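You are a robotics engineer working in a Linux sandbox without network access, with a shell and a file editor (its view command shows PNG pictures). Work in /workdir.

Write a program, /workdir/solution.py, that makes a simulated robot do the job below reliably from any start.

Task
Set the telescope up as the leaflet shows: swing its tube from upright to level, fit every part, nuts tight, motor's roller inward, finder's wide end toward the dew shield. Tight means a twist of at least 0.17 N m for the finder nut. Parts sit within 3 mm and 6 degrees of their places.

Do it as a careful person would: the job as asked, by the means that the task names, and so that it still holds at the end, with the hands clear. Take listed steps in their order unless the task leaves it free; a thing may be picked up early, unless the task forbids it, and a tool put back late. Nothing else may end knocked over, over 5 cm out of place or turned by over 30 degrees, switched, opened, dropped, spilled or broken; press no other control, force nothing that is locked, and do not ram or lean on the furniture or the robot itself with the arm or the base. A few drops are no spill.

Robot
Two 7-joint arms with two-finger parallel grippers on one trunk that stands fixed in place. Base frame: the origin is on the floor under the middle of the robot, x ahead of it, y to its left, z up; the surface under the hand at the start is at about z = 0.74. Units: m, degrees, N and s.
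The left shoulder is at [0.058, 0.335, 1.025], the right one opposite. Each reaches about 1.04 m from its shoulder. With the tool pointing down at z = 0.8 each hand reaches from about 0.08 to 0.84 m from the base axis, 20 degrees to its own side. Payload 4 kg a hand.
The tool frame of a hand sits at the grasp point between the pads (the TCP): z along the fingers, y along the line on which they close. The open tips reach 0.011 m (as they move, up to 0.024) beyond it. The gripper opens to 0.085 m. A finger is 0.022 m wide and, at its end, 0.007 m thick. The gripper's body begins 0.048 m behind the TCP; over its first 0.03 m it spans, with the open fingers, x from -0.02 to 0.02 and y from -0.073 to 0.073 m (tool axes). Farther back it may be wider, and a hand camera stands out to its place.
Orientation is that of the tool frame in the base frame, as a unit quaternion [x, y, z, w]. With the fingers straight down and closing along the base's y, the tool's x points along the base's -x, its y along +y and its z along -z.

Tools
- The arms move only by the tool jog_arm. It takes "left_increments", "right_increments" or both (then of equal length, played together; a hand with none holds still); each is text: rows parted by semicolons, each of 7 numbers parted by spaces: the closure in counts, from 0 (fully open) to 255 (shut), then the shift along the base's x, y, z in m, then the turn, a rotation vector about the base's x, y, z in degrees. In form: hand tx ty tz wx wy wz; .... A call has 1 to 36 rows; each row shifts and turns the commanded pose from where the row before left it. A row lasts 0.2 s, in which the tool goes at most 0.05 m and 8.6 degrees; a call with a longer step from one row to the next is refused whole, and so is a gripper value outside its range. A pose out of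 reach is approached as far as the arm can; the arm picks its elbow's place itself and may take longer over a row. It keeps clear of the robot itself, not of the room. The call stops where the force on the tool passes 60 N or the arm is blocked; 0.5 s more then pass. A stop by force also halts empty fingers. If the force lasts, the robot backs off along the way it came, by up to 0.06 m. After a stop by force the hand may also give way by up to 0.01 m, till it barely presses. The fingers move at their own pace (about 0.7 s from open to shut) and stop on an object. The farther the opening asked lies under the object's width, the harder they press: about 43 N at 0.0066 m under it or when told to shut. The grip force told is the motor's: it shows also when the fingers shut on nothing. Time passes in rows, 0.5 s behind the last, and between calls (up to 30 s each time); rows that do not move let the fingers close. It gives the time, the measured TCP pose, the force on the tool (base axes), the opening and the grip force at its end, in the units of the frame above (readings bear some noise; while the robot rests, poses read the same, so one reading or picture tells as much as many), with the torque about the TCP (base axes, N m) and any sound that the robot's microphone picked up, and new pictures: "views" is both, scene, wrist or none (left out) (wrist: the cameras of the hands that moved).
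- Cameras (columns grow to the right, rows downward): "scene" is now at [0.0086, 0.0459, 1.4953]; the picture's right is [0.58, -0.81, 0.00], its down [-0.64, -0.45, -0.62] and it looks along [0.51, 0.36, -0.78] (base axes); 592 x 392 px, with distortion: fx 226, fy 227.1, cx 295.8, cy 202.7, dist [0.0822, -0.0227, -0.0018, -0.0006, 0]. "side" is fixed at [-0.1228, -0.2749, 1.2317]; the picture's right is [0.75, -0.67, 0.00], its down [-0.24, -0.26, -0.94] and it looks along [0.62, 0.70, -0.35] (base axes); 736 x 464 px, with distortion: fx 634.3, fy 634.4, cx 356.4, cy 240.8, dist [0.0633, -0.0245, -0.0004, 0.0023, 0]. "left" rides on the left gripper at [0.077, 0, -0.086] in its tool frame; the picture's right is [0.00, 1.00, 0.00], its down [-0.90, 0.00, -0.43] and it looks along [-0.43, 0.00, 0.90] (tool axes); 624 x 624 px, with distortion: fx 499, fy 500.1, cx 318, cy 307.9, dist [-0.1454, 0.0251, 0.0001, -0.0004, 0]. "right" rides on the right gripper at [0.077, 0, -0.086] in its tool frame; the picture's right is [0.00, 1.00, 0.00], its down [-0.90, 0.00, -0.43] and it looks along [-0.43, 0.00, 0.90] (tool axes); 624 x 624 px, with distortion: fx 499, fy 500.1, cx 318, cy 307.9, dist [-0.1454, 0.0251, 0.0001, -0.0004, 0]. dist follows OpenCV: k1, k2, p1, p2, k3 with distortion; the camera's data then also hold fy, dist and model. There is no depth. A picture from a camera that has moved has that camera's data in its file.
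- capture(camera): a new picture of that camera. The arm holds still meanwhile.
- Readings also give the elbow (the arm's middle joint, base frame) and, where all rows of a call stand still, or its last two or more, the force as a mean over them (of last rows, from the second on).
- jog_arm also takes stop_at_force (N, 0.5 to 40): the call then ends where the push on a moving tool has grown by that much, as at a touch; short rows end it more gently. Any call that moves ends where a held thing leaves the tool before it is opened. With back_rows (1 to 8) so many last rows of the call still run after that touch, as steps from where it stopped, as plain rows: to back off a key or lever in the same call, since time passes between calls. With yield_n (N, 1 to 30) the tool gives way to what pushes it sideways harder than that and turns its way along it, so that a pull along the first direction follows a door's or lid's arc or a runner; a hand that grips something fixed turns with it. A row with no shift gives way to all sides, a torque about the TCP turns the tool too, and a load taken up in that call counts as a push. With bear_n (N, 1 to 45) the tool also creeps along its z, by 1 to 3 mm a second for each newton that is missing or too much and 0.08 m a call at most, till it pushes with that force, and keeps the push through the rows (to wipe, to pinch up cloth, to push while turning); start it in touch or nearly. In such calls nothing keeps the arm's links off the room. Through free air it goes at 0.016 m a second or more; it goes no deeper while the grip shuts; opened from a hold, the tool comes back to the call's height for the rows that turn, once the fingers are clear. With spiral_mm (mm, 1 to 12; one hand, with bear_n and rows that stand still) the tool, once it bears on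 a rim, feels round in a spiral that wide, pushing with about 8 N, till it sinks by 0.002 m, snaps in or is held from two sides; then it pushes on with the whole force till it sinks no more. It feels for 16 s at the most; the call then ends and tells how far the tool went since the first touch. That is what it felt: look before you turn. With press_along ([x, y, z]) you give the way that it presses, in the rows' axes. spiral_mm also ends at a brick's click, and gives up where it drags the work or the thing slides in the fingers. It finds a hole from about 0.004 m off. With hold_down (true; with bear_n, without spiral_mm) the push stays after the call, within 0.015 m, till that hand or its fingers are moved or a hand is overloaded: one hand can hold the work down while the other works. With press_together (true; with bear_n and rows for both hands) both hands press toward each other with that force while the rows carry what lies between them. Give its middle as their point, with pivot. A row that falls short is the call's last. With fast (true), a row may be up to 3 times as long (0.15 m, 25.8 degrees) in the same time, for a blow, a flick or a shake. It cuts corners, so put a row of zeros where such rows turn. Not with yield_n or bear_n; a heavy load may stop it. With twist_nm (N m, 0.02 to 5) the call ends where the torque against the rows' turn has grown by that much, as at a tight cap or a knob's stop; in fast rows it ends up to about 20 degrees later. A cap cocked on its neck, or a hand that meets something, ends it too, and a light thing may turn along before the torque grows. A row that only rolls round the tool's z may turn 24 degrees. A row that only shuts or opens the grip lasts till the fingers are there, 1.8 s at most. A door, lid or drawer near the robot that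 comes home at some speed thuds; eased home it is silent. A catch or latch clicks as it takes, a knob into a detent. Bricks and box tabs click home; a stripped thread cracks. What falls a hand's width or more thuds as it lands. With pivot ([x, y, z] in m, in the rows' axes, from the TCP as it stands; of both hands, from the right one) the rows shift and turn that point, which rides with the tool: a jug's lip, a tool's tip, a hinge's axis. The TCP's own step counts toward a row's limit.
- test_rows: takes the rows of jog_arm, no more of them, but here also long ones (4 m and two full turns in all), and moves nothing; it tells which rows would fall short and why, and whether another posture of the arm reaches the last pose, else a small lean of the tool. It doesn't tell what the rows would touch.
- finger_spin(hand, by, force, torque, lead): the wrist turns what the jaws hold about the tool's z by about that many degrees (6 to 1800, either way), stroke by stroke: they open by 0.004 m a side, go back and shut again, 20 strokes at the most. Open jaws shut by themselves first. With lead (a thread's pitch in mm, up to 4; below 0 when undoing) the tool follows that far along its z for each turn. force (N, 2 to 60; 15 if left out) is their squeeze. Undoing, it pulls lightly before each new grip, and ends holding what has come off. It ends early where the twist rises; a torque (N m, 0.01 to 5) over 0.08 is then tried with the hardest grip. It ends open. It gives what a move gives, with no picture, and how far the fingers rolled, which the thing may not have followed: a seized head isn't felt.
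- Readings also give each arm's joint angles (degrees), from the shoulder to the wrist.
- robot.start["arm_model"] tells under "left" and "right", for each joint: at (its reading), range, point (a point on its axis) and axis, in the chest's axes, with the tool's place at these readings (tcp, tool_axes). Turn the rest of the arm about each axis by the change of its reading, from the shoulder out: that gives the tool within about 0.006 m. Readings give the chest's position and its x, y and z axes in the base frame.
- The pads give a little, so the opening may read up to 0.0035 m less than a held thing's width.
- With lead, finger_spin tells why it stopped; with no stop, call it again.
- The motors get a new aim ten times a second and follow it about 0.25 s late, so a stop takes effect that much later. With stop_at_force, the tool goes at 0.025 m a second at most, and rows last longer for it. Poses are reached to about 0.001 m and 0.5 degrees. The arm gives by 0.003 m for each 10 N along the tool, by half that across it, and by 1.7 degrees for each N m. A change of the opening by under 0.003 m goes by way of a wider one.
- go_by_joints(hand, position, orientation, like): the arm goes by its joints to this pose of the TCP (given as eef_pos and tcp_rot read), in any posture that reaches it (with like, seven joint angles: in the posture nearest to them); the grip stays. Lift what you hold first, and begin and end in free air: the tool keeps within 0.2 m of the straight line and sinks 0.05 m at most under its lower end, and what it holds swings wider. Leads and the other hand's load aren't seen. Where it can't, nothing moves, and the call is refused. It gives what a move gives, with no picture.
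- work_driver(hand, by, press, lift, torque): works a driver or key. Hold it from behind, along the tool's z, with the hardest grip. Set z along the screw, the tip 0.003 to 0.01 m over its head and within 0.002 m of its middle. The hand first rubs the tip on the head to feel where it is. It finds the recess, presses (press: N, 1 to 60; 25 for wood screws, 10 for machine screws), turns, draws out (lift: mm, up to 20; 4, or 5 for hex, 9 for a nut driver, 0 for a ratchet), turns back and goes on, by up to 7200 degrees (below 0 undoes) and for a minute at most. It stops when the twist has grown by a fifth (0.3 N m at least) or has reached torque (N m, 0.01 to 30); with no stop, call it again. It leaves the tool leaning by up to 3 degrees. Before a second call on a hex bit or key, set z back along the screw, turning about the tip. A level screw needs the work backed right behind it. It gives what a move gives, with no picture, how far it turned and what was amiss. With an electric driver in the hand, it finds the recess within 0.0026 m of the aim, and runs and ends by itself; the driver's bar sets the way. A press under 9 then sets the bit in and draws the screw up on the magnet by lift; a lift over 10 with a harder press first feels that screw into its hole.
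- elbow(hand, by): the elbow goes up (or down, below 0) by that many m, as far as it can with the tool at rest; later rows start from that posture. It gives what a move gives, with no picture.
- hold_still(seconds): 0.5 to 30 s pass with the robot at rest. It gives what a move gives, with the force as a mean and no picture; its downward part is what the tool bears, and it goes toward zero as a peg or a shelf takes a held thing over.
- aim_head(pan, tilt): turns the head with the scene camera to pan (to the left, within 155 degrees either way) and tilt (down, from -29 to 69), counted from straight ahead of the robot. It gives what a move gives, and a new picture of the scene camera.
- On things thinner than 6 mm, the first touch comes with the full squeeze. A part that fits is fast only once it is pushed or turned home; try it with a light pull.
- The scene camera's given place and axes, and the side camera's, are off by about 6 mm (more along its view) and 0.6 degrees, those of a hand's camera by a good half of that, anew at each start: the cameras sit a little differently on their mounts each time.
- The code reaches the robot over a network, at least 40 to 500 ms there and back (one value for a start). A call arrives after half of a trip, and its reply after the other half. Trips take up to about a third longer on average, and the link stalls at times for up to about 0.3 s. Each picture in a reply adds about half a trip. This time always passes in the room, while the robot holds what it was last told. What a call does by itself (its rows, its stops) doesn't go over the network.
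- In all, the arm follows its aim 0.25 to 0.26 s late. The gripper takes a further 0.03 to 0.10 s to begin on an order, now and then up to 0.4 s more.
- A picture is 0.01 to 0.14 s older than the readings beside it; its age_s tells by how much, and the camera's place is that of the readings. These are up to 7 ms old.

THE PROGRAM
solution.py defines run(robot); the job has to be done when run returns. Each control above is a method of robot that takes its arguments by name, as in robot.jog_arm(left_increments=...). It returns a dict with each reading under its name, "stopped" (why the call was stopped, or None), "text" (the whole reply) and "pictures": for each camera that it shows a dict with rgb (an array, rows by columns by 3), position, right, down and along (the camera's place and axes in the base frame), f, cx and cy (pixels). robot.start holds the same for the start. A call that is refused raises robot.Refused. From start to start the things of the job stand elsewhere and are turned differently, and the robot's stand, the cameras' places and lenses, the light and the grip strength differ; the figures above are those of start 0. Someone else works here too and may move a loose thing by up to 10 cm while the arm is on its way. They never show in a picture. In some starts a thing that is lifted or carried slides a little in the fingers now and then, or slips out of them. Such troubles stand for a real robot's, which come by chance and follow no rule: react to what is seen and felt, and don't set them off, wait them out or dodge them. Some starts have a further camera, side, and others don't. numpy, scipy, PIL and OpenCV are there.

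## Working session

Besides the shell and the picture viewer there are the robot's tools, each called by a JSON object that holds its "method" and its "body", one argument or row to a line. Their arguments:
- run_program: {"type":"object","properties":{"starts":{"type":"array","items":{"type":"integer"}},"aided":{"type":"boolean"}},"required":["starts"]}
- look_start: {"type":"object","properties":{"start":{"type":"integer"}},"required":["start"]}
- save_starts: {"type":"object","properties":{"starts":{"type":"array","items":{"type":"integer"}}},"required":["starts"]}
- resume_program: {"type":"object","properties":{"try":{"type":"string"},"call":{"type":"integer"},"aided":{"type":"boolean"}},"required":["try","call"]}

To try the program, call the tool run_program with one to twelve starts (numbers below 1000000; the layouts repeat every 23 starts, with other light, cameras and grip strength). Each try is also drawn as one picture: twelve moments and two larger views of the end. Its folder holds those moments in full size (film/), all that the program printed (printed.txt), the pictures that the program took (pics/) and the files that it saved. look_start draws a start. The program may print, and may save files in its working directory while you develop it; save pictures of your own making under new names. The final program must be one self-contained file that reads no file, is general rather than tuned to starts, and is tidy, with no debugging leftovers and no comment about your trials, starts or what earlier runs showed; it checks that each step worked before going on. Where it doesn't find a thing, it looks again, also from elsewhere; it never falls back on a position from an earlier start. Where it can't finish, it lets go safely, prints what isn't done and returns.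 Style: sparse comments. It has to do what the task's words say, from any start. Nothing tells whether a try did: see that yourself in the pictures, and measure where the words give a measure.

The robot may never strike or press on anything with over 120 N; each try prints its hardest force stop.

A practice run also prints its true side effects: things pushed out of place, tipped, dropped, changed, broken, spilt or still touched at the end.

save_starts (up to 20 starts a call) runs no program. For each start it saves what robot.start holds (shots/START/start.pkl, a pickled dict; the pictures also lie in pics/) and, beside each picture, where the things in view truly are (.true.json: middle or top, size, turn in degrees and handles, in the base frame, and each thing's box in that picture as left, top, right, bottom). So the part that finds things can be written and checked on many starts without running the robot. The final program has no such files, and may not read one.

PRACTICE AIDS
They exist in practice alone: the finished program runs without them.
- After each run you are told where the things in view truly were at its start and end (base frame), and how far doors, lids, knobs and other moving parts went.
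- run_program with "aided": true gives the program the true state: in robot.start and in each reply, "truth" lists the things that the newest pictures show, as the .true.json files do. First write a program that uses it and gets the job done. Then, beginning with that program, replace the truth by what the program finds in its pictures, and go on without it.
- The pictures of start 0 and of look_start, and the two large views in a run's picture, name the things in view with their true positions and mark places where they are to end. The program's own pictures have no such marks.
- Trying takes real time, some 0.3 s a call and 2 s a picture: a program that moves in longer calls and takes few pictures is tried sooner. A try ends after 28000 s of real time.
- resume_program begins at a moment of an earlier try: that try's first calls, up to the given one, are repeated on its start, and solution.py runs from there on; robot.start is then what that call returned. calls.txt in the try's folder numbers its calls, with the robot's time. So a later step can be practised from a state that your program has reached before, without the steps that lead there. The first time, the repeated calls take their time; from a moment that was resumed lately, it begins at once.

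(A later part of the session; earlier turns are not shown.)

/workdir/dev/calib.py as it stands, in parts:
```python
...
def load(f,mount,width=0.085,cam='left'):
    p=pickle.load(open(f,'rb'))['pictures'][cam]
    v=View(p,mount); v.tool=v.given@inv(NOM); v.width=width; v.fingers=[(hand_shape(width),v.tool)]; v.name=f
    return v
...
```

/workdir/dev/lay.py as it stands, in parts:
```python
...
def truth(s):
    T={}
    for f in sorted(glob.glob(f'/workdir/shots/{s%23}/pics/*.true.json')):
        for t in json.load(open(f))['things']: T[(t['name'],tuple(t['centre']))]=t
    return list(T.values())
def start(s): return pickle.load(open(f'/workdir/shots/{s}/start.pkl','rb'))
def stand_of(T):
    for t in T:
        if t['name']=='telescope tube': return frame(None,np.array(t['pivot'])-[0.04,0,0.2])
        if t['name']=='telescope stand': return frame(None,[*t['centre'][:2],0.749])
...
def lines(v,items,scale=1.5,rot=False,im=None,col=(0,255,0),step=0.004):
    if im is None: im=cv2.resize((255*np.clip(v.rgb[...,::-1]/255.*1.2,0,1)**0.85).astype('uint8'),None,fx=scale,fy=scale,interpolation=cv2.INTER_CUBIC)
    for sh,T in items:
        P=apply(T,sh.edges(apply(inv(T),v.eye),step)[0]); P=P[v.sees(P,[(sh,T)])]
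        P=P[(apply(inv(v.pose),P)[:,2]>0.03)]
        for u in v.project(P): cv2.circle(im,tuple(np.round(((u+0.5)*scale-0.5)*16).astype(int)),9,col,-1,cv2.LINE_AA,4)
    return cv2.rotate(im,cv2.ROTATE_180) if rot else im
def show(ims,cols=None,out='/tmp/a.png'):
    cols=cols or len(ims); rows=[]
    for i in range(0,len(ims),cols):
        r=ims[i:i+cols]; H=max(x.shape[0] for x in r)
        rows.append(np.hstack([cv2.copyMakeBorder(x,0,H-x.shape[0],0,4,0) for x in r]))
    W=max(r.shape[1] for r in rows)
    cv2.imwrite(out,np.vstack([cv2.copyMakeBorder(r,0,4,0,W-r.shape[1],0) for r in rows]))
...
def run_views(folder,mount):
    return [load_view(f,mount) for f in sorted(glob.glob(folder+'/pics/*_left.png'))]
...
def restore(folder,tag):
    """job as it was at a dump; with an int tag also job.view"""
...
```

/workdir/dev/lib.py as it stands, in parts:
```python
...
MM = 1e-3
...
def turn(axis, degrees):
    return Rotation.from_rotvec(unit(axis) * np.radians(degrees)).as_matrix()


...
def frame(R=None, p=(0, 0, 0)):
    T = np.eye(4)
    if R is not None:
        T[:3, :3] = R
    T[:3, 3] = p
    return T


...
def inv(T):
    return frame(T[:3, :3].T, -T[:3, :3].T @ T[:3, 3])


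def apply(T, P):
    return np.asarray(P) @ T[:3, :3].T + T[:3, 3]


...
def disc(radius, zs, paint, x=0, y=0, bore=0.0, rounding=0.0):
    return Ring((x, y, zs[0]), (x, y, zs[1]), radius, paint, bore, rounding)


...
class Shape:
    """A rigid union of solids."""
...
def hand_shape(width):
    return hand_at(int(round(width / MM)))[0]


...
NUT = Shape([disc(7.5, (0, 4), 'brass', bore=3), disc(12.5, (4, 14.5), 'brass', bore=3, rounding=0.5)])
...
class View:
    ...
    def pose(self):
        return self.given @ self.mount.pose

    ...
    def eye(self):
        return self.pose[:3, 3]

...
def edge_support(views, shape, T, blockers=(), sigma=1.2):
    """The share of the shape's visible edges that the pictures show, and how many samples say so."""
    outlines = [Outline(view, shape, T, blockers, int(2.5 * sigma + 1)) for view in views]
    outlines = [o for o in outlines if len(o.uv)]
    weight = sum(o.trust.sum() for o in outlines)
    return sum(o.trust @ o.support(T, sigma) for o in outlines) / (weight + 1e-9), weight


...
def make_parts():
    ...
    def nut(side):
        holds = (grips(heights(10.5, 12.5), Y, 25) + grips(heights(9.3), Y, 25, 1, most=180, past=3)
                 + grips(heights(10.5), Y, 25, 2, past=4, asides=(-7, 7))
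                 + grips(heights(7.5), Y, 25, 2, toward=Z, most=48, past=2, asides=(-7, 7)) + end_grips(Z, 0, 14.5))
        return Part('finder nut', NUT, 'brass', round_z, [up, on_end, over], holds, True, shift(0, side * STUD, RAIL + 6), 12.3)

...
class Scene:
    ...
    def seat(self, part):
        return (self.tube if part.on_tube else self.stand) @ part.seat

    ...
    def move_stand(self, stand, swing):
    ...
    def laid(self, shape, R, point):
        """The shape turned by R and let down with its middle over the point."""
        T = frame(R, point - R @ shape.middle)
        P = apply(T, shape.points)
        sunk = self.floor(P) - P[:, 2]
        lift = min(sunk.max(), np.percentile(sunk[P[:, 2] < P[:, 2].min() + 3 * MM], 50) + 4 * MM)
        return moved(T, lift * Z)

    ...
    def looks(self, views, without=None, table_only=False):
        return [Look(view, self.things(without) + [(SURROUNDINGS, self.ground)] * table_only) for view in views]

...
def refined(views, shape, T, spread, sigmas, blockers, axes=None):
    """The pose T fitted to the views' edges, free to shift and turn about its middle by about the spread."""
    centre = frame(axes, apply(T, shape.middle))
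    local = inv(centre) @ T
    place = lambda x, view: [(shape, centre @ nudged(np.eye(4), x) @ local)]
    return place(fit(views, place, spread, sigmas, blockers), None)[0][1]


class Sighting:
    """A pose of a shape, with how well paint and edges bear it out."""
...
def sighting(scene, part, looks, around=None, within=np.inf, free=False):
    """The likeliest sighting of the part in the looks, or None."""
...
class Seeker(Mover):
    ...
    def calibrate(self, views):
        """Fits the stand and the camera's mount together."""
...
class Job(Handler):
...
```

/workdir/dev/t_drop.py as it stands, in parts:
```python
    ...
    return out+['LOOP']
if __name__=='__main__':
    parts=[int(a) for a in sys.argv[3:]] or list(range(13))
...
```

View /tmp/a.png

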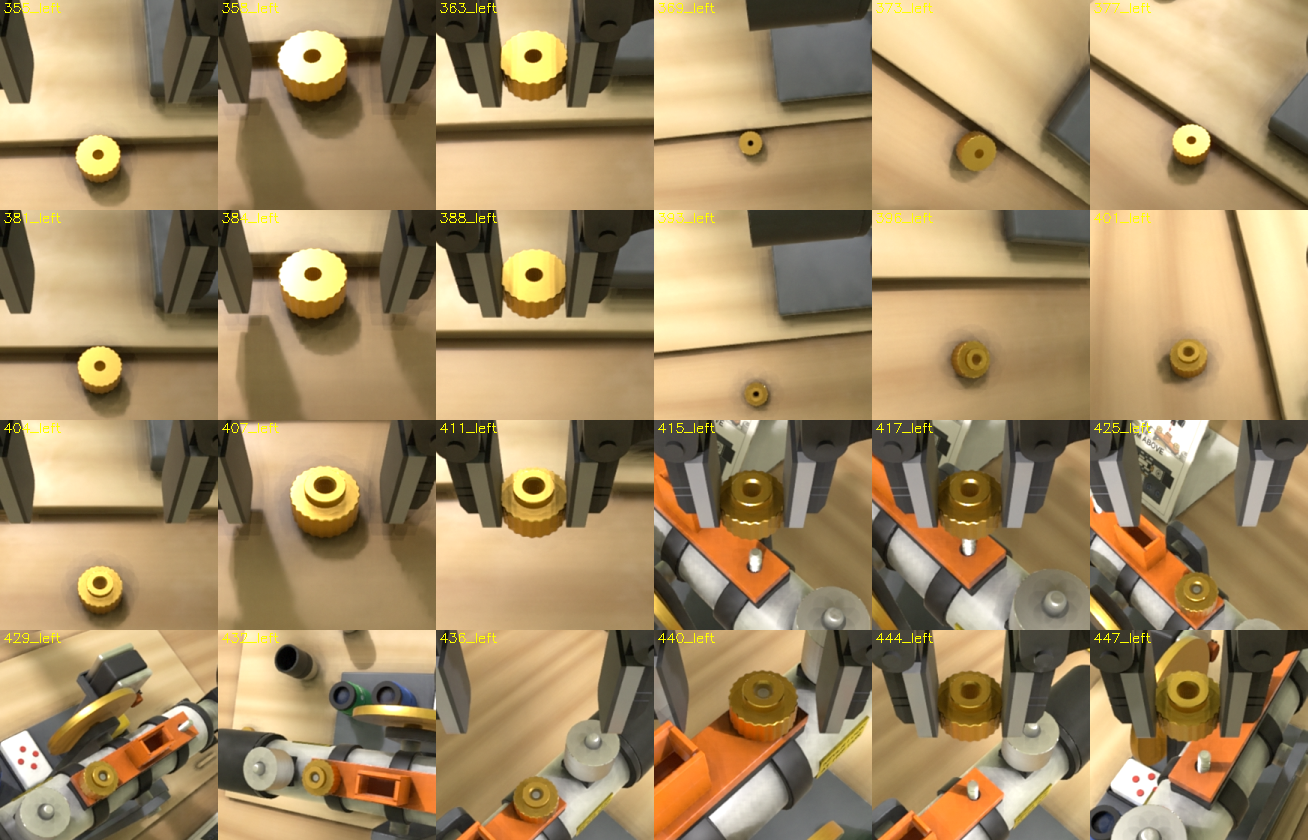

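```bash
cd /workdir; grep -v '#DEV' src/h_find.py; cat dev/lay.py | head -80
```

```text
# ---------------------------------------------------------------- finding things by paint and outline

# Relative to the wood: lightness, redness and blueness, then their spreads.
PAINTS = {
    'wood': [(0, -0.01, 0, 0.29, 0.04, 0.04), (-0.7, -0.02, 0.03, 0.35, 0.05, 0.07)],
    'slate': [(-0.97, -0.22, 0.41, 0.39, 0.04, 0.1), (-0.51, -0.23, 0.45, 0.22, 0.04, 0.04)],
    'black': [(-0.8, -0.2, 0.43, 0.25, 0.04, 0.05), (-1.25, -0.17, 0.39, 0.39, 0.05, 0.11), (-2, -0.14, 0.45, 0.35, 0.05, 0.1)],
    'white': [(0.46, -0.16, 0.2, 0.25, 0.04, 0.05), (0, -0.14, 0.2, 0.25, 0.04, 0.07)],
    'paper': [(0.2, -0.15, 0.2, 0.35, 0.04, 0.07), (-0.5, -0.17, 0.33, 0.4, 0.05, 0.1)],
    'steel': [(0.34, -0.16, 0.2, 0.28, 0.04, 0.05), (-0.1, -0.18, 0.15, 0.28, 0.04, 0.06)],
    'brass': [(-0.65, 0.07, -0.68, 0.27, 0.06, 0.15), (-0.1, 0.03, -0.53, 0.25, 0.04, 0.09), (0.5, -0.1, -0.2, 0.2, 0.06, 0.2)],
    'orange': [(-0.1, 0.4, -0.24, 0.25, 0.07, 0.12), (-0.53, 0.47, -0.43, 0.43, 0.09, 0.27)],
    'yellow': [(-0.17, -0.03, -1.1, 0.3, 0.05, 0.4), (-0.7, 0, -1.7, 0.3, 0.07, 0.4)],
    'red': [(-0.6, 0.8, 0.13, 0.3, 0.2, 0.09)],
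    'green': [(-0.7, -0.75, -0.2, 0.35, 0.2, 0.09)],
    'blue': [(-0.5, -0.46, 0.92, 0.35, 0.15, 0.18)],
    'glass': [(-1.11, -0.31, 0.77, 0.44, 0.08, 0.16)]}
LAYERS = [*PAINTS, 'foreign']
PLAINNESS = ['yellow', 'orange', 'red', 'green', 'blue', 'brass', 'white', 'black', 'steel']


def likelihoods(view):
    """At half size, how well each paint explains each pixel. The camera's colours are judged by the wood."""
    rgb = cv2.resize(view.rgb, None, fx=0.5, fy=0.5, interpolation=cv2.INTER_AREA).astype(np.float32) + 0.5
    red, blue = rgb[..., 0] / rgb[..., 1], rgb[..., 2] / rgb[..., 1]
    wooden = (red > 1.03) & (red < 1.5) & (blue > 0.48) & (blue < 0.88) & (red > 1.3 * blue) & (rgb[..., 1] > 40)
    if wooden.mean() > 0.3 or not view.mount.woods:
        view.mount.woods.append(np.median(rgb[wooden | ~wooden.any()], 0))
    q = np.log((rgb / np.median(view.mount.woods, 0) + 0.08) / 1.08).transpose(2, 0, 1)
    light = q.mean(0)
    features = light, q[0] - q[1] + 0.05 * light, q[2] - q[1] - 0.2 * light
    return np.array([sum((1 + sum(((f - m) / s) ** 2 for f, m, s in zip(features, c, c[3:])) / 6) ** -4.5 / np.prod(c[3:]).item()
                         for c in clusters) / len(clusters) for clusters in PAINTS.values()], np.float32)


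class Look:
    """A view with, per paint, how much better it explains each pixel than the things known to be there (-1 to 1)."""

    def __init__(self, view, things):
        self.view, self.things = view, things
        if view.likelihoods is None:
            view.likelihoods = likelihoods(view)
        like = view.likelihoods
        height, width = like.shape[1:]
        uv = np.stack(np.meshgrid(np.arange(2, view.size[0], 6), np.arange(2, view.size[1], 6)), -1)
        rays = view.rays(uv.reshape(-1, 2))
        nearest, expected = np.full(len(rays), np.inf), np.full(len(rays), 'wood', 'U8')
        for shape, T in things + view.fingers:
            depth, index, _ = shape.cast(T, view.eye, rays)
            expected, nearest = np.where(depth < nearest, shape.paints[index], expected), np.minimum(depth, nearest)
        known, hidden = like[0], np.zeros((height, width), bool)
        for paint in set(expected) - {'wood', 'hole'}:
            mask = cv2.dilate((expected == paint).reshape(uv.shape[:2]).astype(np.uint8), np.ones((3, 3)))
            mask = cv2.resize(mask, (width, height), interpolation=cv2.INTER_NEAREST) > 0
            if paint in ('paper', 'hand', 'wall'):
                hidden |= mask
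            else:
                known = np.maximum(known, like[LAYERS.index(paint)] * mask)
        self.layers = np.concatenate([np.clip(np.log((like + 0.1) / (known + 1)) / 2.5, -1, 1),
                                      [-1 / (1 + known / 3)]]) * ~hidden
        self.layers[:, 0] = self.layers[:, -16:] = self.layers[:, :, [0, -1]] = 0

    def read(self, layers, uv):
        u, v = np.clip((uv / 2 + 0.25).astype(int), 0, np.array(self.layers.shape[:0:-1]) - 1).T
        return self.layers[layers, v.T, u.T]

    def shows(self, point, reach):
        around = point + 0.6 * min(reach, 0.04) * np.array([0 * Z, X, -X, Y, -Y])
        return self.view.sees(around, self.things).mean() > 0.7

    def match(self, shape, T, offsets, blockers=()):
        """For the shape at T plus each offset: the area that agrees in paint, less what does not, and the area that tells."""
        eye, middle, n = self.view.eye, apply(T, shape.middle), 28
        step = 2.3 * shape.reach / n
        grid = (np.indices((n, n)).reshape(2, -1).T - (n - 1) / 2) * step @ align(Z, middle - eye)[:, :2].T + middle
        rays = unit(grid - eye)
        depth, index, normal = shape.cast(T, eye, rays)
        paints = shape.paints[index]
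        mirrors = (paints == 'steel') & (rays[:, 2] - 2 * (rays * normal).sum(1) * normal[:, 2] < 0.15)
        rim = (cv2.dilate((index >= 0).reshape(n, n).astype(np.uint8), np.ones((5, 5))).ravel() > 0) & (index < 0)
        own = (index >= 0) & ~mirrors & (paints != 'hole')
        used = own | rim
        for other, pose in blockers:
            used[own] &= other.cast(pose, eye, rays[own])[0] > depth[own] - 3 * MM
        layers = np.array([LAYERS.index(p) if p in LAYERS else LAYERS.index('foreign') for p in shape.paints])[index]
        moves = self.view.project(middle + offsets) - self.view.project(middle)
        values = self.read(layers[used], self.view.project(grid[used]) + moves[:, None])
        areas = np.where(own, 1, 0.5)[used] * step ** 2
        return values @ areas, np.abs(values) @ areas + 0.15 * own.sum() * step ** 2


def paint_peaks(looks, paint, points, size, count):
    """The places, among a grid of points 5 mm apart, where the looks show most of a paint."""
    total, weight = np.zeros(points.shape[:2]), np.full(points.shape[:2], 0.2)
    for look in looks:
        seen = look.view.sees(points[::3, ::3].reshape(-1, 3), look.things).reshape(points[::3, ::3].shape[:2])
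        seen = np.kron(seen, np.ones((3, 3)))[:len(points), :points.shape[1]]
        total += seen * np.maximum(look.read(LAYERS.index(paint), look.view.project(points)), 0)
        weight += seen
    amount = cv2.GaussianBlur(total / weight, (0, 0), size / (5 * MM))
    peaks = (amount == cv2.dilate(amount, np.ones((7, 7)))) & (amount > max(0.03, 0.15 * amount.max()))
    return points[peaks][np.argsort(-amount[peaks])[:count]]


def level_grid(xs, ys, z):
    return np.stack([*np.meshgrid(np.arange(*xs, 5), np.arange(*ys, 5)), ], -1) @ np.eye(2, 3) * MM + z * MM * Z


def best_matches(looks, shape, poses, step=4 * MM):
    """(agreeing area, its share, pose) for each pose at its best shift on the level, the best first."""
    offsets = (np.indices((11, 11)).reshape(2, -1).T - 5) * step @ np.eye(2, 3)
    found = []
    for T in poses:
        agreeing, compared = (sum(column) / len(looks) for column in zip(*[look.match(shape, T, offsets) for look in looks]))
        found.append((agreeing.max(), agreeing.max() / (compared[agreeing.argmax()] + 1e-9), moved(T, offsets[agreeing.argmax()])))
    return sorted(found, key=lambda f: -f[0])


def nearest_looks(looks, point, reach, count=4):
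    looks = [look for look in looks if look.shows(point, reach)]
    return sorted(looks, key=lambda look: np.linalg.norm(look.view.eye - point))[:count]


def paint_share(looks, shape, T):
    agreeing, compared = (sum(column) for column in zip(*[look.match(shape, T, np.zeros((1, 3)), look.things) for look in looks]))
    return agreeing[0] / (compared[0] + 1e-9)


def refined(views, shape, T, spread, sigmas, blockers, axes=None):
    """The pose T fitted to the views' edges, free to shift and turn about its middle by about the spread."""
    centre = frame(axes, apply(T, shape.middle))
    local = inv(centre) @ T
    place = lambda x, view: [(shape, centre @ nudged(np.eye(4), x) @ local)]
    return place(fit(views, place, spread, sigmas, blockers), None)[0][1]


class Sighting:
    """A pose of a shape, with how well paint and edges bear it out."""

    def __init__(self, looks, shape, pose, sigma=1.2):
        self.pose = pose
        self.paint = paint_share(looks, shape, pose)
        self.edges = edge_support([look.view for look in looks], shape, pose, looks[0].things, sigma)[0]
        self.score = self.paint + 2 * self.edges
        self.likely = self.paint > 0.22 and self.edges > 0.5 and self.score > 1.45
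        # Enough where the part is expected, perhaps among things of its own paint.
        self.plausible = self.likely or self.paint > -0.4 and self.edges > 0.56 and self.score > 1.1


def resting_poses(scene, part, point):
    """The ways in which the part may lie with its middle over the point."""
    shape, poses = part.shape, []
    downhill = scene.slope_near(point, shape.reach)
    for rest in part.rests:
        period = 360 / sum(angle_between(rest @ T[:3, :3] @ rest.T @ Z, Z) < 1 for T in part.turns)
        yaws = np.arange(0, period, np.clip(0.55 / shape.reach, 10, 24)) if period > 20 else [0]
        poses.append([scene.laid(shape, turn(Z, yaw) @ rest, point) for yaw in yaws])
    if downhill is not None and shape.reach < 0.025:
        poses.append([scene.laid(shape, turn(np.cross(Z, downhill), lean), point) for lean in (18, 36, 52)])
    return poses


def label_shows(looks, T):
    """For the top of the battery pack at T: 1 if pictures show print on it, -1 if they show it blank, 0 if they miss it."""
    P, shares = apply(T, np.array([(x, y, 34.3) for x in range(-6, 7) for y in range(-12, 13)]) * MM), []
    for look in looks:
        if unit(look.view.eye - P[0]) @ T[:3, 2] > 0.25 and look.view.sees(P, look.things).mean() > 0.9:
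            red = lookup(look.view.rgb, look.view.project(P)[None])[0, :, 0]
            shares.append(np.mean(red < 0.7 * np.percentile(red, 85)))
    return np.sign(max(shares) - 0.05) if shares else 0


def best_twin(scene, part, looks, T):
    """Of the poses with the same outline as T, the one that the label bears out, or else the handiest."""
    centre = frame(None, part.shape.middle)
    label = lambda T: label_shows(looks, T) if part.shape is BATTERY else 0
    return max((T @ centre @ twin @ inv(centre) for twin in part.twins),
               key=lambda T: 10 * label(T) + 3 * T[2, 2] + T[:3, 0] @ scene.seat(part)[:3, 0])


def settled(scene, part, looks, T, free):
    """A sighting of the part from a rough pose on the table."""
    shape, views = part.shape, [look.view for look in looks]
    middle = apply(T, shape.middle)
    T = scene.laid(shape, T[:3, :3], middle)
    height, lean = (4 * MM, 0.2) if free or scene.slope_near(middle, shape.reach) is not None else (1.5 * MM, 0.015)
    lean = max(lean, 0.15 * (T[2, 2] < 0.95))
    pixel = min(np.linalg.norm(view.eye - middle) / view.f[0] for view in views)
    sigmas = np.geomspace(max(3 * MM / pixel, 3), 1, 5)
    T = refined(views, shape, T, [6 * MM, 6 * MM, height, lean, lean, 0.2], sigmas, looks[0].things)
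    return Sighting(looks, shape, best_twin(scene, part, looks, T))


def sighting(scene, part, looks, around=None, within=np.inf, free=False):
    """The likeliest sighting of the part in the looks, or None."""
    shape = part.shape
    points = apply(scene.ground, level_grid((-255, 420), (-600, 570), 1.3 * shape.middle[2] / MM + 30 * (shape is DEW_SHIELD)))
    peaks = paint_peaks(looks, part.paint, points, shape.reach / 2.5, 30)
    rough = []
    for peak in [peak for peak in peaks if around is None or np.linalg.norm((peak - around)[:2]) < within][:7]:
        near = nearest_looks(looks, peak, shape.reach)
        for poses in resting_poses(scene, part, peak) if near else ():
            matches = best_matches(near[:3], shape, poses)
            unlike = [m for m in matches if not part.same_pose(m[2], matches[0][2], 1, 40)]
            rough += [(area, T, near) for area, share, T in matches[:1] + unlike[:1] if share > 0.1]
    rough.sort(key=lambda r: -r[0])
    found = [settled(scene, part, near, T, free) for area, T, near in rough[:7] if area > 0.4 * rough[0][0]]
    upright = 0.04 if part.handled else 0.2
    return max((s for s in found if s.likely), key=lambda s: s.score + upright * s.pose[2, 2], default=None)
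"""layouts from truth"""
import json,glob,pickle,sys
sys.path.insert(0,'/workdir/dev')
from lib import *
def truth(s):
    T={}
    for f in sorted(glob.glob(f'/workdir/shots/{s%23}/pics/*.true.json')):
        for t in json.load(open(f))['things']: T[(t['name'],tuple(t['centre']))]=t
    return list(T.values())
def start(s): return pickle.load(open(f'/workdir/shots/{s}/start.pkl','rb'))
def stand_of(T):
    for t in T:
        if t['name']=='telescope tube': return frame(None,np.array(t['pivot'])-[0.04,0,0.2])
        if t['name']=='telescope stand': return frame(None,[*t['centre'][:2],0.749])
def part_pose(p,t):
    yaw=t['yaw']+(90 if p.name in('keypad','battery pack','roller motor') else 0)
    R=turn(Z,yaw)
    if p.name=='dew shield': R=turn(Z,90)
    elif t['tilt']>60: R=R@p.rests[1]
    return frame(R,np.array(t['centre'])-R@p.shape.middle)
def fill(scene,T):
    scene.stand=scene.ground=stand_of(T); scene.leaflet=scene.stand@shift(268,343,-9)
    T=list(T)
    for p in scene.parts:
        t=next((t for t in T if t['name']==p.name),None)
        if t: T.remove(t); p.pose=part_pose(p,t); p.truth=t
def lines(v,items,scale=1.5,rot=False,im=None,col=(0,255,0),step=0.004):
    if im is None: im=cv2.resize((255*np.clip(v.rgb[...,::-1]/255.*1.2,0,1)**0.85).astype('uint8'),None,fx=scale,fy=scale,interpolation=cv2.INTER_CUBIC)
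    for sh,T in items:
        P=apply(T,sh.edges(apply(inv(T),v.eye),step)[0]); P=P[v.sees(P,[(sh,T)])]
        P=P[(apply(inv(v.pose),P)[:,2]>0.03)]
        for u in v.project(P): cv2.circle(im,tuple(np.round(((u+0.5)*scale-0.5)*16).astype(int)),9,col,-1,cv2.LINE_AA,4)
    return cv2.rotate(im,cv2.ROTATE_180) if rot else im
def show(ims,cols=None,out='/tmp/a.png'):
    cols=cols or len(ims); rows=[]
    for i in range(0,len(ims),cols):
        r=ims[i:i+cols]; H=max(x.shape[0] for x in r)
        rows.append(np.hstack([cv2.copyMakeBorder(x,0,H-x.shape[0],0,4,0) for x in r]))
    W=max(r.shape[1] for r in rows)
    cv2.imwrite(out,np.vstack([cv2.copyMakeBorder(r,0,4,0,W-r.shape[1],0) for r in rows]))
NOM=frame(Rotation.from_matrix(np.array([[0,1,0],[-0.9022,0,-0.4313],[-0.4313,0,0.9022]]).T).as_matrix(),[0.077,0,-0.0864])
def load_view(png,mount,width=0.085):
    p=json.load(open(png[:-4]+'.json')); p['rgb']=cv2.imread(png)[...,::-1]
    v=View(p,mount)
    if 'left' in png.split('/')[-1]:
        v.tool=v.given@inv(NOM); v.fingers=[(hand_shape(width),v.tool)]
    v.name=png
    return v
def run_views(folder,mount):
    return [load_view(f,mount) for f in sorted(glob.glob(folder+'/pics/*_left.png'))]
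def log_views(folder,mount):
    import re
    W=[float(l.split()[-1]) for l in open(folder+'/log.txt') if re.search(r'\bpic \d+ w',l)]
    F=sorted(glob.glob(folder+'/pics/*_left.png'))
    F=F[len(F)-len(W):] if len(F)>len(W) else F
    return [None]+[load_view(f,mount,w) for f,w in zip(F,W)]
def restore(folder,tag):
    """job as it was at a dump; with an int tag also job.view"""
    import re
    folder='/workdir/runs/'+folder; S=pickle.load(open(folder+'/states.pkl','rb')); d=S[tag]
    class R: pass
    r=R(); r.start=start(int(folder.split('start')[1])%23); job=Job(r); s=job.scene
    s.stand,s.ground,s.leaflet,s.swing=d['stand'],d['ground'],d['leaflet'],d['swing']
    for p,x in zip(s.parts,d['parts']): p.pose,p.fitted,p.handled,p.failed=x
    job.held=d['held'] and Held(s.parts[d['held'][0]],*d['held'][1:])
    a=job.arm; a.mount.pose=d['mount']; a.mount.woods=d['woods']; a.camera=d['camera']
    a.reading.update({'left_joint angles':np.degrees(d['joints']),'left_eef_pos':d['tool'][:3,3],'left_tcp_rot':Rotation.from_matrix(d['tool'][:3,:3]).as_quat(),'left_width':d['width']}); a.aim=a.tool
    F=sorted(glob.glob(folder+'/pics/*_left.png')); F=F[len(F)-max(k for k in S if isinstance(k,int)):]
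    def pic(n):
        v=load_view(F[n-1],a.mount,S[n]['width']); v.tool=v.given@inv(a.camera); v.fingers=[(hand_shape(S[n]['width']),v.tool)]; return v
    job.pic=pic; job.tags=list(S)
    if isinstance(tag,int): job.view=pic(tag)
    return job
def layer(look,paint,scale=1.0):
    L=look.layers[LAYERS.index(paint)]
    return cv2.resize(np.dstack([np.clip(-L,0,1),np.clip(L,0,1)*0+0.0,np.clip(L,0,1)])*255,None,fx=2*scale,fy=2*scale).astype('uint8')
```

```bash
cd /workdir; grep -v '#DEV' src/c_view.py; sed -n '/^class Scene/,$p' src/f_scene.py; cat dev/log.py; cat runs/032_start47/pics/407_left.json
```

```text
# ---------------------------------------------------------------- pictures and edge fitting

class Mount:
    """Where a camera really sits, relative to the place that its pictures give, and how it shows the wood."""

    def __init__(self):
        self.pose, self.woods = np.eye(4), []


class View:
    def __init__(self, picture, mount):
        axes = np.column_stack([picture['right'], picture['down'], picture['along']])
        self.given = frame(Rotation.from_matrix(axes).as_matrix(), picture['position'])
        self.mount, self.tool, self.fingers, self.likelihoods = mount, None, [], None
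        self.f = np.array([picture['f'], picture.get('fy', picture['f'])])
        self.centre = np.array([picture['cx'], picture['cy']])
        self.dist = np.array(picture.get('dist', np.zeros(5)), float)
        self.rgb = np.asarray(picture['rgb'])[..., :3]
        self.size = np.array(self.rgb.shape[1::-1])
        image = cv2.GaussianBlur(self.rgb.astype(np.float32), (0, 0), 0.7)
        self.tone = np.sqrt(image * np.float32(120 / max(np.median(image[..., 1]), 30)) + 12)

    @property
    def pose(self):
        return self.given @ self.mount.pose

    @property
    def eye(self):
        return self.pose[:3, 3]

    def warp(self, q):
        k1, k2, p1, p2, k3 = self.dist
        x, y = q[..., 0], q[..., 1]
        r = np.minimum(x * x + y * y, 2.5)
        g = 1 + r * (k1 + r * (k2 + r * k3))
        return np.stack([x * g + 2 * p1 * x * y + p2 * (r + 2 * x * x),
                         y * g + p1 * (r + 2 * y * y) + 2 * p2 * x * y], -1)

    def project(self, P):
        Q = apply(inv(self.pose), P)
        return self.warp(Q[..., :2] / np.maximum(Q[..., 2:], 1e-4)) * self.f + self.centre

    def rays(self, uv):
        goal = (np.asarray(uv, float) - self.centre) / self.f
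        q = goal.copy()
        for _ in range(8):
            q += goal - self.warp(q)
        return unit(np.concatenate([q, np.ones_like(q[..., :1])], -1)) @ self.pose[:3, :3].T

    def inside(self, uv, margin=3):
        return ((uv > margin) & (uv < self.size - 1 - margin)).all(-1)

    def on_level(self, uv, z):
        d = self.rays(uv)
        return self.eye + d * ((z - self.eye[2]) / np.minimum(d[..., 2], -1e-3))[..., None]

    def sees(self, P, blockers, slack=1.5 * MM):
        """Which points lie in the picture with none of the (shape, pose) blockers before them."""
        seen = self.inside(self.project(P))
        for shape, T in list(blockers) + self.fingers:
            to = P[seen] - self.eye
            if len(to):
                seen[seen] = shape.cast(T, self.eye, unit(to))[0] > np.linalg.norm(to, axis=1) - slack
        return seen


def lookup(image, uv):
    flat = uv.reshape(-1, uv.shape[-2], 2).astype(np.float32)
    out = cv2.remap(image, flat[..., 0], flat[..., 1], cv2.INTER_LINEAR, borderMode=cv2.BORDER_REPLICATE)
    return out.reshape(uv.shape[:-1] + image.shape[2:])


class Outline:
    """The visible edges of a shape in one view, each with the picture's edges found across it."""

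    def __init__(self, view, shape, T, blockers, span, step=None):
        self.view = view
        distance = np.linalg.norm(apply(T, shape.middle) - view.eye)
        step = step or max(3 * distance / view.f[0], shape.reach / 60)
        local, tangent, shown = shape.edges(apply(inv(T), view.eye), step)
        keep = np.flatnonzero(view.sees(apply(T, local), [(shape, T)], 0.3 * MM))
        keep = keep[view.sees(apply(T, local[keep]), blockers, 3 * MM)]
        uv = view.project(apply(T, local[keep]))
        along = unit(view.project(apply(T, local[keep] + 1e-4 * tangent[keep])) - uv)
        across = along[:, ::-1] * [1, -1]
        (da, ia, na), (db, ib, nb) = [shape.cast(T, view.eye, view.rays(uv + s * across)) for s in (-0.8, 0.8)]
        apart = np.abs(np.minimum(da, 9) - np.minimum(db, 9)) > 5 * MM
        trust = np.where(shape.paints[ia] != shape.paints[ib], 1.0, 0.35 * (apart | ((na * nb).sum(1) < 0.8)))
        real = trust > 0
        self.index, self.local, self.trust = keep[real], shown[keep][real], trust[real]
        self.uv, self.across = view.project(apply(T, self.local)), across[real]
        self.peaks, self.strength = self.scan(along[real], span)

    def scan(self, along, span):
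        if not len(along):
            return np.zeros((0, 1)), np.zeros((0, 1))
        steps = np.arange(-span - 2, span + 3)
        line = self.uv[:, None] + steps[:, None] * self.across[:, None]
        tone = sum(lookup(self.view.tone, line + s * along[:, None]) for s in (-1.3, 0, 1.3)) / 3
        change = (tone[:, 2:] - tone[:, :-2]) / 2
        grey = change.mean(2, keepdims=True)
        g = np.sqrt(grey[..., 0] ** 2 + 3 * ((change - grey) ** 2).mean(2))
        left, mid, right = g[:, :-2], g[:, 1:-1], g[:, 2:]
        peaks = steps[2:-2] + 0.5 * (left - right) / np.minimum(left - 2 * mid + right, -1e-6)
        strength = np.where((mid > left) & (mid >= right), mid ** 2 / (mid ** 2 + 0.22 ** 2), 0)
        return np.where(strength > 0, peaks, 0), strength * np.sqrt(mid / (mid.max(1, keepdims=True) + 1e-6))

    def offset(self, P):
        return ((self.view.project(P) - self.uv) * self.across).sum(1)

    def slopes(self, T):
        """Pixels across each edge per metre that its point moves."""
        P = apply(T, self.local)
        here = self.offset(P)
        return P, np.stack([self.offset(P + 1e-5 * e) - here for e in np.eye(3)], 1) / 1e-5

    def support(self, T, sigma=1.2):
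        gap = self.peaks - self.offset(apply(T, self.local))[:, None]
        return (self.strength * np.exp(-0.5 * (gap / sigma) ** 2)).max(1)


def fit(views, place, spread, sigmas, blockers=(), x=None):
    """The numbers x, of this spread about zero, that lay the (shape, pose) pairs place(x, view) on the views' edges."""
    spread = np.asarray(spread, float)
    x = np.zeros(len(spread)) if x is None else x
    for sigma in sigmas:
        found = []
        for view in views:
            items = place(x, view)
            varied = [place(x + step, view) for step in np.diag(spread * 1e-3)]
            for i, (shape, T) in enumerate(items):
                outline = Outline(view, shape, T, items[:i] + items[i + 1:] + list(blockers), int(2.5 * sigma + 2))
                if len(outline.uv):
                    P, slopes = outline.slopes(T)
                    J = np.stack([((apply(other[i][1], outline.local) - P) * slopes).sum(1) for other in varied], 1)
                    found.append((J / 1e-3, outline.peaks, outline.strength, outline.trust))
        if not found:
            break
        J, peaks, strength, trust = (np.concatenate(column) for column in zip(*found))
        change = np.zeros(len(x))
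        for _ in range(25):
            gap = peaks - (J @ change)[:, None]
            like = strength * np.exp(-0.5 * (gap / sigma) ** 2)
            total = like.sum(1)
            weighted = J.T * trust * total / (total + 0.25) / (6 * sigma ** 2)
            pull = weighted @ ((like * gap).sum(1) / (total + 1e-9)) - x / spread - change
            change += np.linalg.solve(weighted @ J + np.eye(len(x)), pull)
        x = x + change * spread
    return x


def edge_support(views, shape, T, blockers=(), sigma=1.2):
    """The share of the shape's visible edges that the pictures show, and how many samples say so."""
    outlines = [Outline(view, shape, T, blockers, int(2.5 * sigma + 1)) for view in views]
    outlines = [o for o in outlines if len(o.uv)]
    weight = sum(o.trust.sum() for o in outlines)
    return sum(o.trust @ o.support(T, sigma) for o in outlines) / (weight + 1e-9), weight
class Scene:
    """What is known of where things are. swing is the tube's angle from upright, in degrees."""

    def __init__(self):
        self.stand = self.ground = self.leaflet = None
        self.swing = 0.0
        self.parts = make_parts()

    @property
    def tube(self):
        return tube_pose(self.stand, self.swing)

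    def seat(self, part):
        return (self.tube if part.on_tube else self.stand) @ part.seat

    def way_in(self, part):
        return (self.tube if part.on_tube else self.stand)[:3, :3] @ part.way

    def move_stand(self, stand, swing):
        old = (self.stand, self.tube) if self.stand is not None else None
        self.stand, self.swing = stand, swing
        if self.ground is None:
            self.ground = stand
        for part in self.parts:
            if part.fitted:
                part.pose = (self.stand, self.tube)[part.on_tube] @ inv(old[part.on_tube]) @ part.pose

    def floor(self, P):
        """The height of the table, the board or the stand's plate under the points."""
        board, plate = np.abs(apply(inv(self.ground @ shift(-45, 0, 0)), P)), np.abs(apply(inv(self.stand), P))
        return self.ground[2, 3] + MM * (BOARD_TOP * ((board[:, 0] < 0.16) & (board[:, 1] < 0.36)) - BOARD_TOP
                                         + PLATE * ((plate[:, 0] < 0.09) & (plate[:, 1] < 0.16)))

    def slope_near(self, point, reach):
        """The way down over an edge within this reach of the point, or None."""
        ways = np.array([T[:3, 0] for T in turns_about(Z, 16)])
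        heights = self.floor(point + (reach + 4 * MM) * ways)
        return unit((heights.mean() - heights) @ ways) if np.ptp(heights) > MM else None

    def laid(self, shape, R, point):
        """The shape turned by R and let down with its middle over the point."""
        T = frame(R, point - R @ shape.middle)
        P = apply(T, shape.points)
        sunk = self.floor(P) - P[:, 2]
        lift = min(sunk.max(), np.percentile(sunk[P[:, 2] < P[:, 2].min() + 3 * MM], 50) + 4 * MM)
        return moved(T, lift * Z)

    def fixtures(self):
        if self.stand is None:
            return []
        return [(STAND, self.stand), (TUBE, self.tube)] + [(LEAFLET, self.leaflet)] * (self.leaflet is not None)

    def things(self, without=None):
        return self.fixtures() + [(p.shape, p.pose) for p in self.parts if p.pose is not None and p is not without]

    def looks(self, views, without=None, table_only=False):
        return [Look(view, self.things(without) + [(SURROUNDINGS, self.ground)] * table_only) for view in views]

    def obstacles(self, without=None):
        room = [(BOARD, self.ground), (ROOM, self.ground)] if self.ground is not None else []
        return self.things(without) + room + [(TRUNK, np.eye(4)), (SHOULDER, np.eye(4))]


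import time as _time, io as _io
LOGS = []; CLOCK = [None]
def _fmt(a):
    if isinstance(a, np.ndarray): return '[' + ' '.join(f'{v:.1f}' for v in a.ravel()) + ']'
    if isinstance(a, (float, np.floating)): return f'{a:.3g}'
    return str(a).replace('(left hand): the force on the tool changed by as much as was asked; the commanded pose now lies on the row\'s line, as far along as the tool got','F')
def log(*args, level=1):
    t = CLOCK[0].reading.get('time_s', 0) if CLOCK[0] else 0
    line = f'{t:5.0f} ' + '  ' * level + ' '.join(_fmt(a) for a in args)
    LOGS.append(line)
    try:
        with open('log.txt', 'a') as f: f.write(line + '\n')
    except Exception: pass
    if level == 0: print(line)
def mmdeg(x): return np.r_[x[:3] * 1000, np.degrees(x[3:])]
def said(arm): return ' | '.join(l for l in arm.reading['text'].splitlines() if not l.startswith(('left_', 'right_', 'time', 'chest', 'head', 'truth')))[:500]
import pickle as _pickle
JOB = [None]; STATES = {}
def dump(tag):
    j = JOB[0]
    if j is None: return
    s = j.scene
    STATES[tag] = dict(stand=s.stand, ground=s.ground, leaflet=s.leaflet, swing=s.swing, parts=[(p.pose, p.fitted, p.handled, list(p.failed)) for p in s.parts],
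        held=j.held and (s.parts.index(j.held.part), j.held.pose, j.held.width), joints=j.arm.joints, tool=j.arm.tool, width=j.arm.width, mount=j.arm.mount.pose, woods=list(j.arm.mount.woods), camera=j.arm.camera, time=j.arm.reading.get('time_s'))
    try:
        with open('states.pkl', 'wb') as f: _pickle.dump(STATES, f)
    except Exception: pass
{"position": [0.8028, 0.2643, 0.852], "right": [0.0021, -1.0, 0.003], "down": [-0.8896, -0.0005, 0.4569], "along": [-0.4569, -0.0037, -0.8895], "f": 499.0, "cx": 318.0, "cy": 307.9, "fy": 500.1, "dist": [-0.1454, 0.0251, 0.0001, -0.0004, 0], "model": "radial", "age_s": 0.037}
```

```bash
cd /workdir; export OMP_NUM_THREADS=1; cat > dev/t_nut.py <<'E'
import sys,glob,pickle; sys.path.insert(0,'/workdir/dev')
from lay import *
COLLAR,KNURL=Shape([disc(7.5,(0,4),'brass')]),Shape([disc(12.5,(4,14.5),'brass')])
spread, sigmas = [4 * MM, 4 * MM, 0.5 * MM, 0.02, 0.02, 0.12], (12, 8, 5, 3, 2, 1.5)
def both(looks,T):
    c=frame(None,NUT.middle); out=[]
    for S in (T,T@c@frame(turn(X,180))@inv(c)):
        s=Sighting(looks,NUT,refined([looks[0].view],NUT,S,spread,sigmas,looks[0].things),2)
        out.append((s,edge_support([looks[0].view],COLLAR,s.pose,looks[0].things+[(KNURL,s.pose)],2)))
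    return out
def say(tag,o): print(tag,' | '.join(f'up {s.pose[2,2]:+.1f} p {s.paint:.2f} e {s.edges:.2f} collar {c[0]:.2f} n {c[1]:.0f}' for s,c in o),flush=True)
if __name__=='__main__':
    class R: pass
    r=R(); r.start=start(1); job=Job(r); s=job.scene
    V=run_views('runs/032_start47',job.arm.mount)[1:]
    s.move_stand(stand_of(truth(1)),0); job.calibrate(V[:11])
    s.move_stand(s.stand,90); N={v.name[-12:-9]:v for v in V}
    P={p.name:p for p in reversed(s.parts)}; nut=P['finder nut']
    for p in s.parts[:8]: p.pose=s.seat(p)
    ims=[]
    for ks in (('355','358'),('381','384'),('404','407'),('436','440')):
        if ks[0]=='436': T=s.seat(nut)
        else:
            f=sighting(s,nut,s.looks([N[ks[0]]],nut)); T=s.laid(NUT,np.eye(3),apply(f.pose,NUT.middle)); print('sighting up',f.pose[2,2])
        for k in ks:
            N[k].fingers=[(hand_shape(0.049),N[k].tool)]
            o=both(s.looks([N[k]],nut),T); say(k,o); T=o[0][0].pose
            for x in o: ims.append(lines(N[k],[(NUT,x[0].pose)],1.0,True,step=0.001)[120:400,200:430])
    show(ims,8)
E
python3 dev/t_nut.py
```

```text
sighting up 0.9999915494330894
355 up +1.0 p 0.67 e 0.86 collar 0.00 n 0 | up -1.0 p 0.66 e 0.70 collar 0.02 n 51
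358 up +1.0 p 0.54 e 0.87 collar 0.00 n 0 | up -1.0 p 0.50 e 0.47 collar 0.05 n 76
sighting up 0.9998739713816015
381 up +1.0 p 0.67 e 0.86 collar 0.00 n 0 | up -1.0 p 0.64 e 0.71 collar 0.02 n 50
384 up +1.0 p 0.57 e 0.86 collar 0.00 n 0 | up -1.0 p 0.55 e 0.48 collar 0.05 n 74
sighting up 0.9999996512119735
404 up +1.0 p 0.72 e 0.78 collar 0.00 n 0 | up -1.0 p 0.73 e 0.83 collar 0.63 n 52
407 up +1.0 p 0.48 e 0.80 collar 0.00 n 0 | up -1.0 p 0.50 e 0.81 collar 0.67 n 77
436 up +1.0 p 0.43 e 0.83 collar 0.00 n 0 | up -1.0 p 0.52 e 0.82 collar 0.68 n 52
440 up +1.0 p 0.22 e 0.77 collar 0.00 n 0 | up -1.0 p 0.34 e 0.78 collar 0.47 n 77
```

View /tmp/a.png

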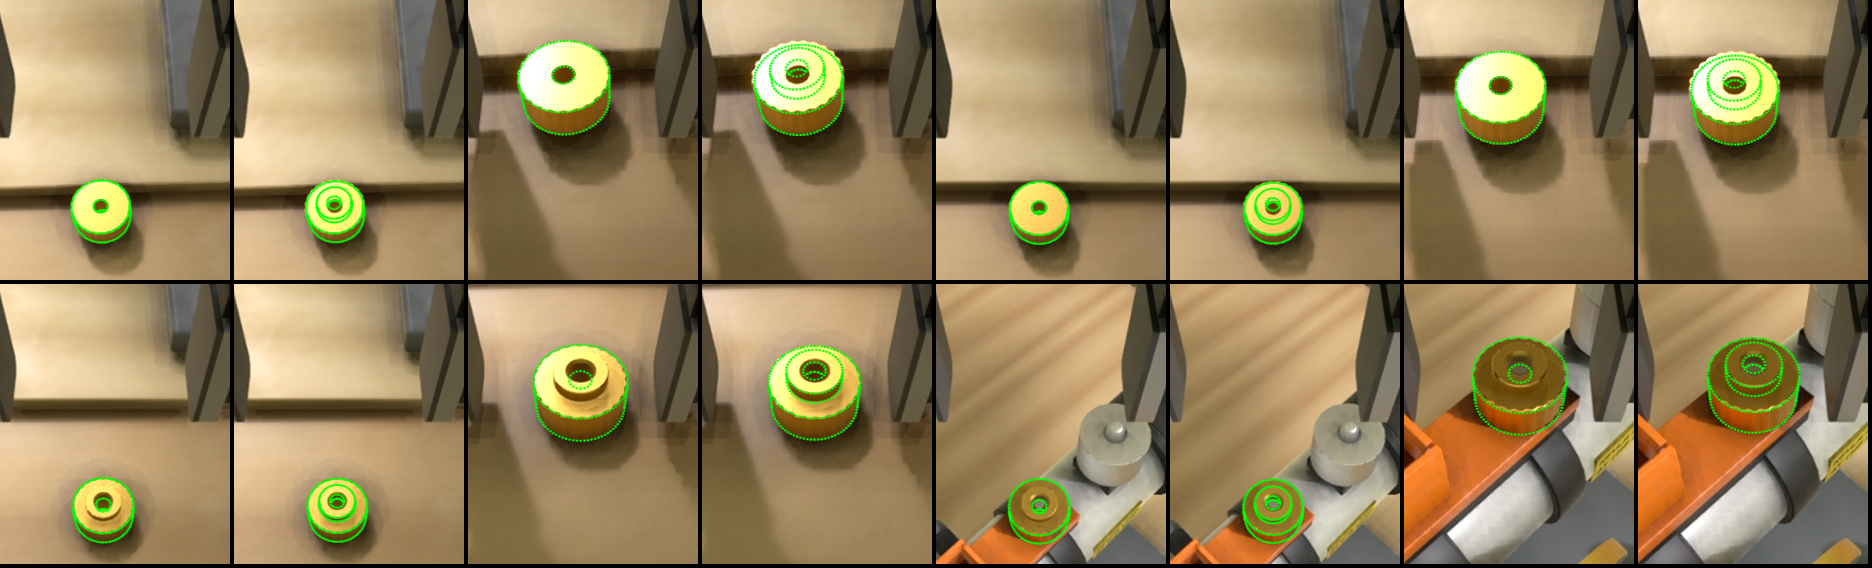

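```bash
cd /workdir; export OMP_NUM_THREADS=1; cat > dev/t_nut2.py <<'E'
import sys,glob,pickle,os; sys.path.insert(0,'/workdir/dev')
from t_nut import *
for f in sys.argv[1:]:
    f=os.path.basename(f)
    if not os.path.exists(f'runs/{f}/states.pkl'): continue
    S=pickle.load(open(f'runs/{f}/states.pkl','rb')); res=[]
    for n,d in S.items():
        if not isinstance(n,int) or d['held'] or d['stand'] is None: continue
        for i in (8,9):
            T=d['parts'][i][0]
            if T is None or d['parts'][i][1] or T[2,3]>0.9: continue
            p=apply(inv(d['tool']),apply(T,NUT.middle))
            if np.hypot(*p[:2])<0.012 and -0.01<p[2]<0.1:
                job=restore(f,n); part=job.scene.parts[i]
                o=both(job.scene.looks([job.view],part),T)
                res.append(f'{n}:u{T[2,2]:.1f} {o[0][1][0]:.2f}/{o[0][1][1]:.0f} v {o[1][1][0]:.2f}/{o[1][1][1]:.0f}')
    print(f,' | '.join(res),flush=True)
E
(python3 dev/t_nut2.py runs/029_* runs/018* runs/019* > /tmp/o1 2>&1 &  python3 dev/t_nut2.py runs/021_* runs/020_* >/tmp/o2 2>&1; wait); cat /tmp/o1 /tmp/o2
```

```text
029_start34 76:u1.0 0.00/0 v 0.18/83 | 83:u0.7 0.00/0 v 0.02/86
029_start35 75:u1.0 0.00/0 v 0.00/0 | 82:u0.7 0.03/9 v 0.44/22
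029_start36 73:u1.0 0.00/0 v 0.00/0 | 80:u1.0 0.00/0 v 0.00/0
029_start37 84:u1.0 0.00/0 v 0.00/81 | 93:u1.0 0.00/0 v 0.01/82
029_start38 80:u1.0 0.00/0 v 0.01/89 | 87:u1.0 0.00/0 v 0.01/89
029_start63 95:u1.0 0.00/0 v 0.01/87
019_start16 82:u1.0 0.00/0 v 0.01/78 | 91:u1.0 0.00/0 v 0.02/77
019_start2 
021_start27 74:u1.0 0.00/0 v 0.19/89 | 81:u1.0 0.00/0 v 0.17/87
021_start28 75:u1.0 0.00/0 v 0.01/79 | 82:u1.0 0.00/0 v 0.03/77
021_start29 73:u1.0 0.00/0 v 0.01/86 | 80:u0.7 0.00/0 v 0.02/87
021_start30 70:u1.0 0.00/0 v 0.16/78 | 79:u1.0 0.00/0 v 0.02/77
021_start31 112:u1.0 0.00/0 v 0.22/82 | 119:u0.9 0.00/0 v 0.07/82
021_start32 95:u1.0 0.00/0 v 0.02/82 | 104:u1.0 0.00/0 v 0.01/81 | 109:u1.0 0.00/0 v 0.12/81
020_start23 86:u1.0 0.00/0 v 0.01/83 | 93:u-0.0 0.72/86 v 0.00/0 | 98:u-0.0 0.65/84 v 0.00/0 | 103:u0.0 0.86/13 v 0.08/85 | 108:u0.0 0.00/0 v 0.23/86 | 113:u0.0 0.00/0 v 0.05/85 | 118:u-0.0 0.72/86 v 0.66/12 | 123:u-0.0 0.72/85 v 0.73/13 | 128:u0.0 0.00/0 v 0.24/85 | 133:u-0.0 0.00/0 v 0.07/86 | 139:u1.0 0.00/0 v 0.02/86
020_start24 
020_start25 72:u1.0 0.00/0 v 0.01/83 | 81:u1.0 0.00/0 v 0.20/83
020_start26 
020_start33 
020_start40 103:u1.0 0.00/0 v 0.01/77
```

```bash
cd /workdir; export OMP_NUM_THREADS=1; sed -i 's/if np.hypot(\*p\[:2\])<0.012 and -0.01<p\[2\]<0.1:/if np.hypot(*p[:2])<0.03 and 0.03<p[2]<0.13:/' dev/t_nut2.py; (python3 dev/t_nut2.py runs/029_* runs/018* runs/019* > /tmp/o1 2>&1 &  python3 dev/t_nut2.py runs/021_* runs/020_* >/tmp/o2 2>&1; wait); cat /tmp/o1 /tmp/o2; grep -n 'dump(' src/*.py | cut -c1-200
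python3 - <<'E'
import sys; sys.path.insert(0,'/workdir/dev')
from t_nut import *
ims=[]
for f,n,i in (('029_start35',82,9),('029_start35',75,8),('029_start36',73,8),('021_start31',112,8),('020_start23',108,9)):
    job=restore(f,n); part=job.scene.parts[i]
    for x in both(job.scene.looks([job.view],part),part.pose): ims.append(lines(job.view,[(NUT,x[0].pose)],1.0,True,step=0.002)[120:400,180:450])
show(ims,6)
E
```

```text
029_start34 75:u1.0 0.00/0 v 0.01/53 | 82:u0.7 0.00/0 v 0.01/55
029_start35 74:u1.0 0.00/0 v 0.00/0 | 81:u0.7 0.00/0 v 0.00/0
029_start36 72:u1.0 0.00/0 v 0.00/0 | 79:u1.0 0.00/0 v 0.00/0
029_start37 83:u1.0 0.00/0 v 0.00/52 | 92:u1.0 0.00/0 v 0.01/51
029_start38 79:u1.0 0.00/0 v 0.01/56 | 86:u1.0 0.00/0 v 0.01/53
029_start63 94:u1.0 0.00/0 v 0.01/54 | 103:u0.9 0.00/0 v 0.29/55
019_start16 81:u1.0 0.00/0 v 0.01/52 | 90:u1.0 0.00/0 v 0.02/52
019_start2 
021_start27 73:u1.0 0.00/0 v 0.02/56 | 80:u1.0 0.00/0 v 0.01/56
021_start28 74:u1.0 0.00/0 v 0.00/52 | 81:u1.0 0.00/0 v 0.01/51
021_start29 72:u1.0 0.00/0 v 0.02/53 | 79:u0.7 0.00/0 v 0.02/56
021_start30 69:u1.0 0.00/0 v 0.01/51 | 78:u1.0 0.00/0 v 0.01/50
021_start31 111:u1.0 0.00/0 v 0.03/54 | 118:u0.9 0.00/0 v 0.03/55
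021_start32 94:u1.0 0.00/0 v 0.01/52 | 103:u1.0 0.00/0 v 0.01/52 | 108:u1.0 0.00/0 v 0.02/53
020_start23 85:u1.0 0.00/0 v 0.01/53 | 92:u-0.0 0.62/53 v 0.83/12 | 96:u-0.0 0.66/53 v 0.81/12 | 97:u-0.0 0.68/55 v 0.00/0 | 101:u0.0 0.70/53 v 0.00/0 | 102:u0.0 0.86/20 v 0.17/53 | 106:u0.0 0.83/20 v 0.22/53 | 107:u0.0 0.87/12 v 0.20/53 | 111:u0.0 0.92/14 v 0.19/53 | 112:u0.0 0.00/0 v 0.27/53 | 116:u-0.0 0.00/0 v 0.28/53 | 117:u-0.0 0.64/53 v 0.13/20 | 121:u0.0 0.69/53 v 0.20/20 | 122:u-0.0 0.70/53 v 0.18/20 | 126:u0.0 0.68/53 v 0.20/20 | 127:u0.0 0.88/12 v 0.21/53 | 131:u-0.0 0.90/12 v 0.21/53 | 132:u0.0 0.00/0 v 0.03/54 | 138:u1.0 0.00/0 v 0.01/53
020_start24 
020_start25 71:u1.0 0.00/0 v 0.00/53 | 80:u1.0 0.00/0 v 0.01/53
020_start26 
020_start33 
020_start40 102:u1.0 0.00/0 v 0.01/52
src/e_arm.py:176:        log('pic', len(self.cameras) - 1, 'w', self.width, level=2); dump(len(self.cameras) - 1)  #DEV
src/p_hands.py:116:            log('set down', part.name, goal[:3, 3] * 1000, angle_between(goal[:3, 2], Z), 'lean', lean_of(way.pose)); dump(f'S{self.arm.reading["time_s"]:.0f}')  #DEV
src/r_job.py:19:            log('TROUBLE', trouble); dump(f'T{JOB[0].arm.reading["time_s"]:.0f}')  #DEV
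src/r_job.py:193:        import traceback; log('STOPPED', traceback.format_exc(), level=0 if not isinstance(trouble, Trouble) else 1); dump('END')  #DEV
```

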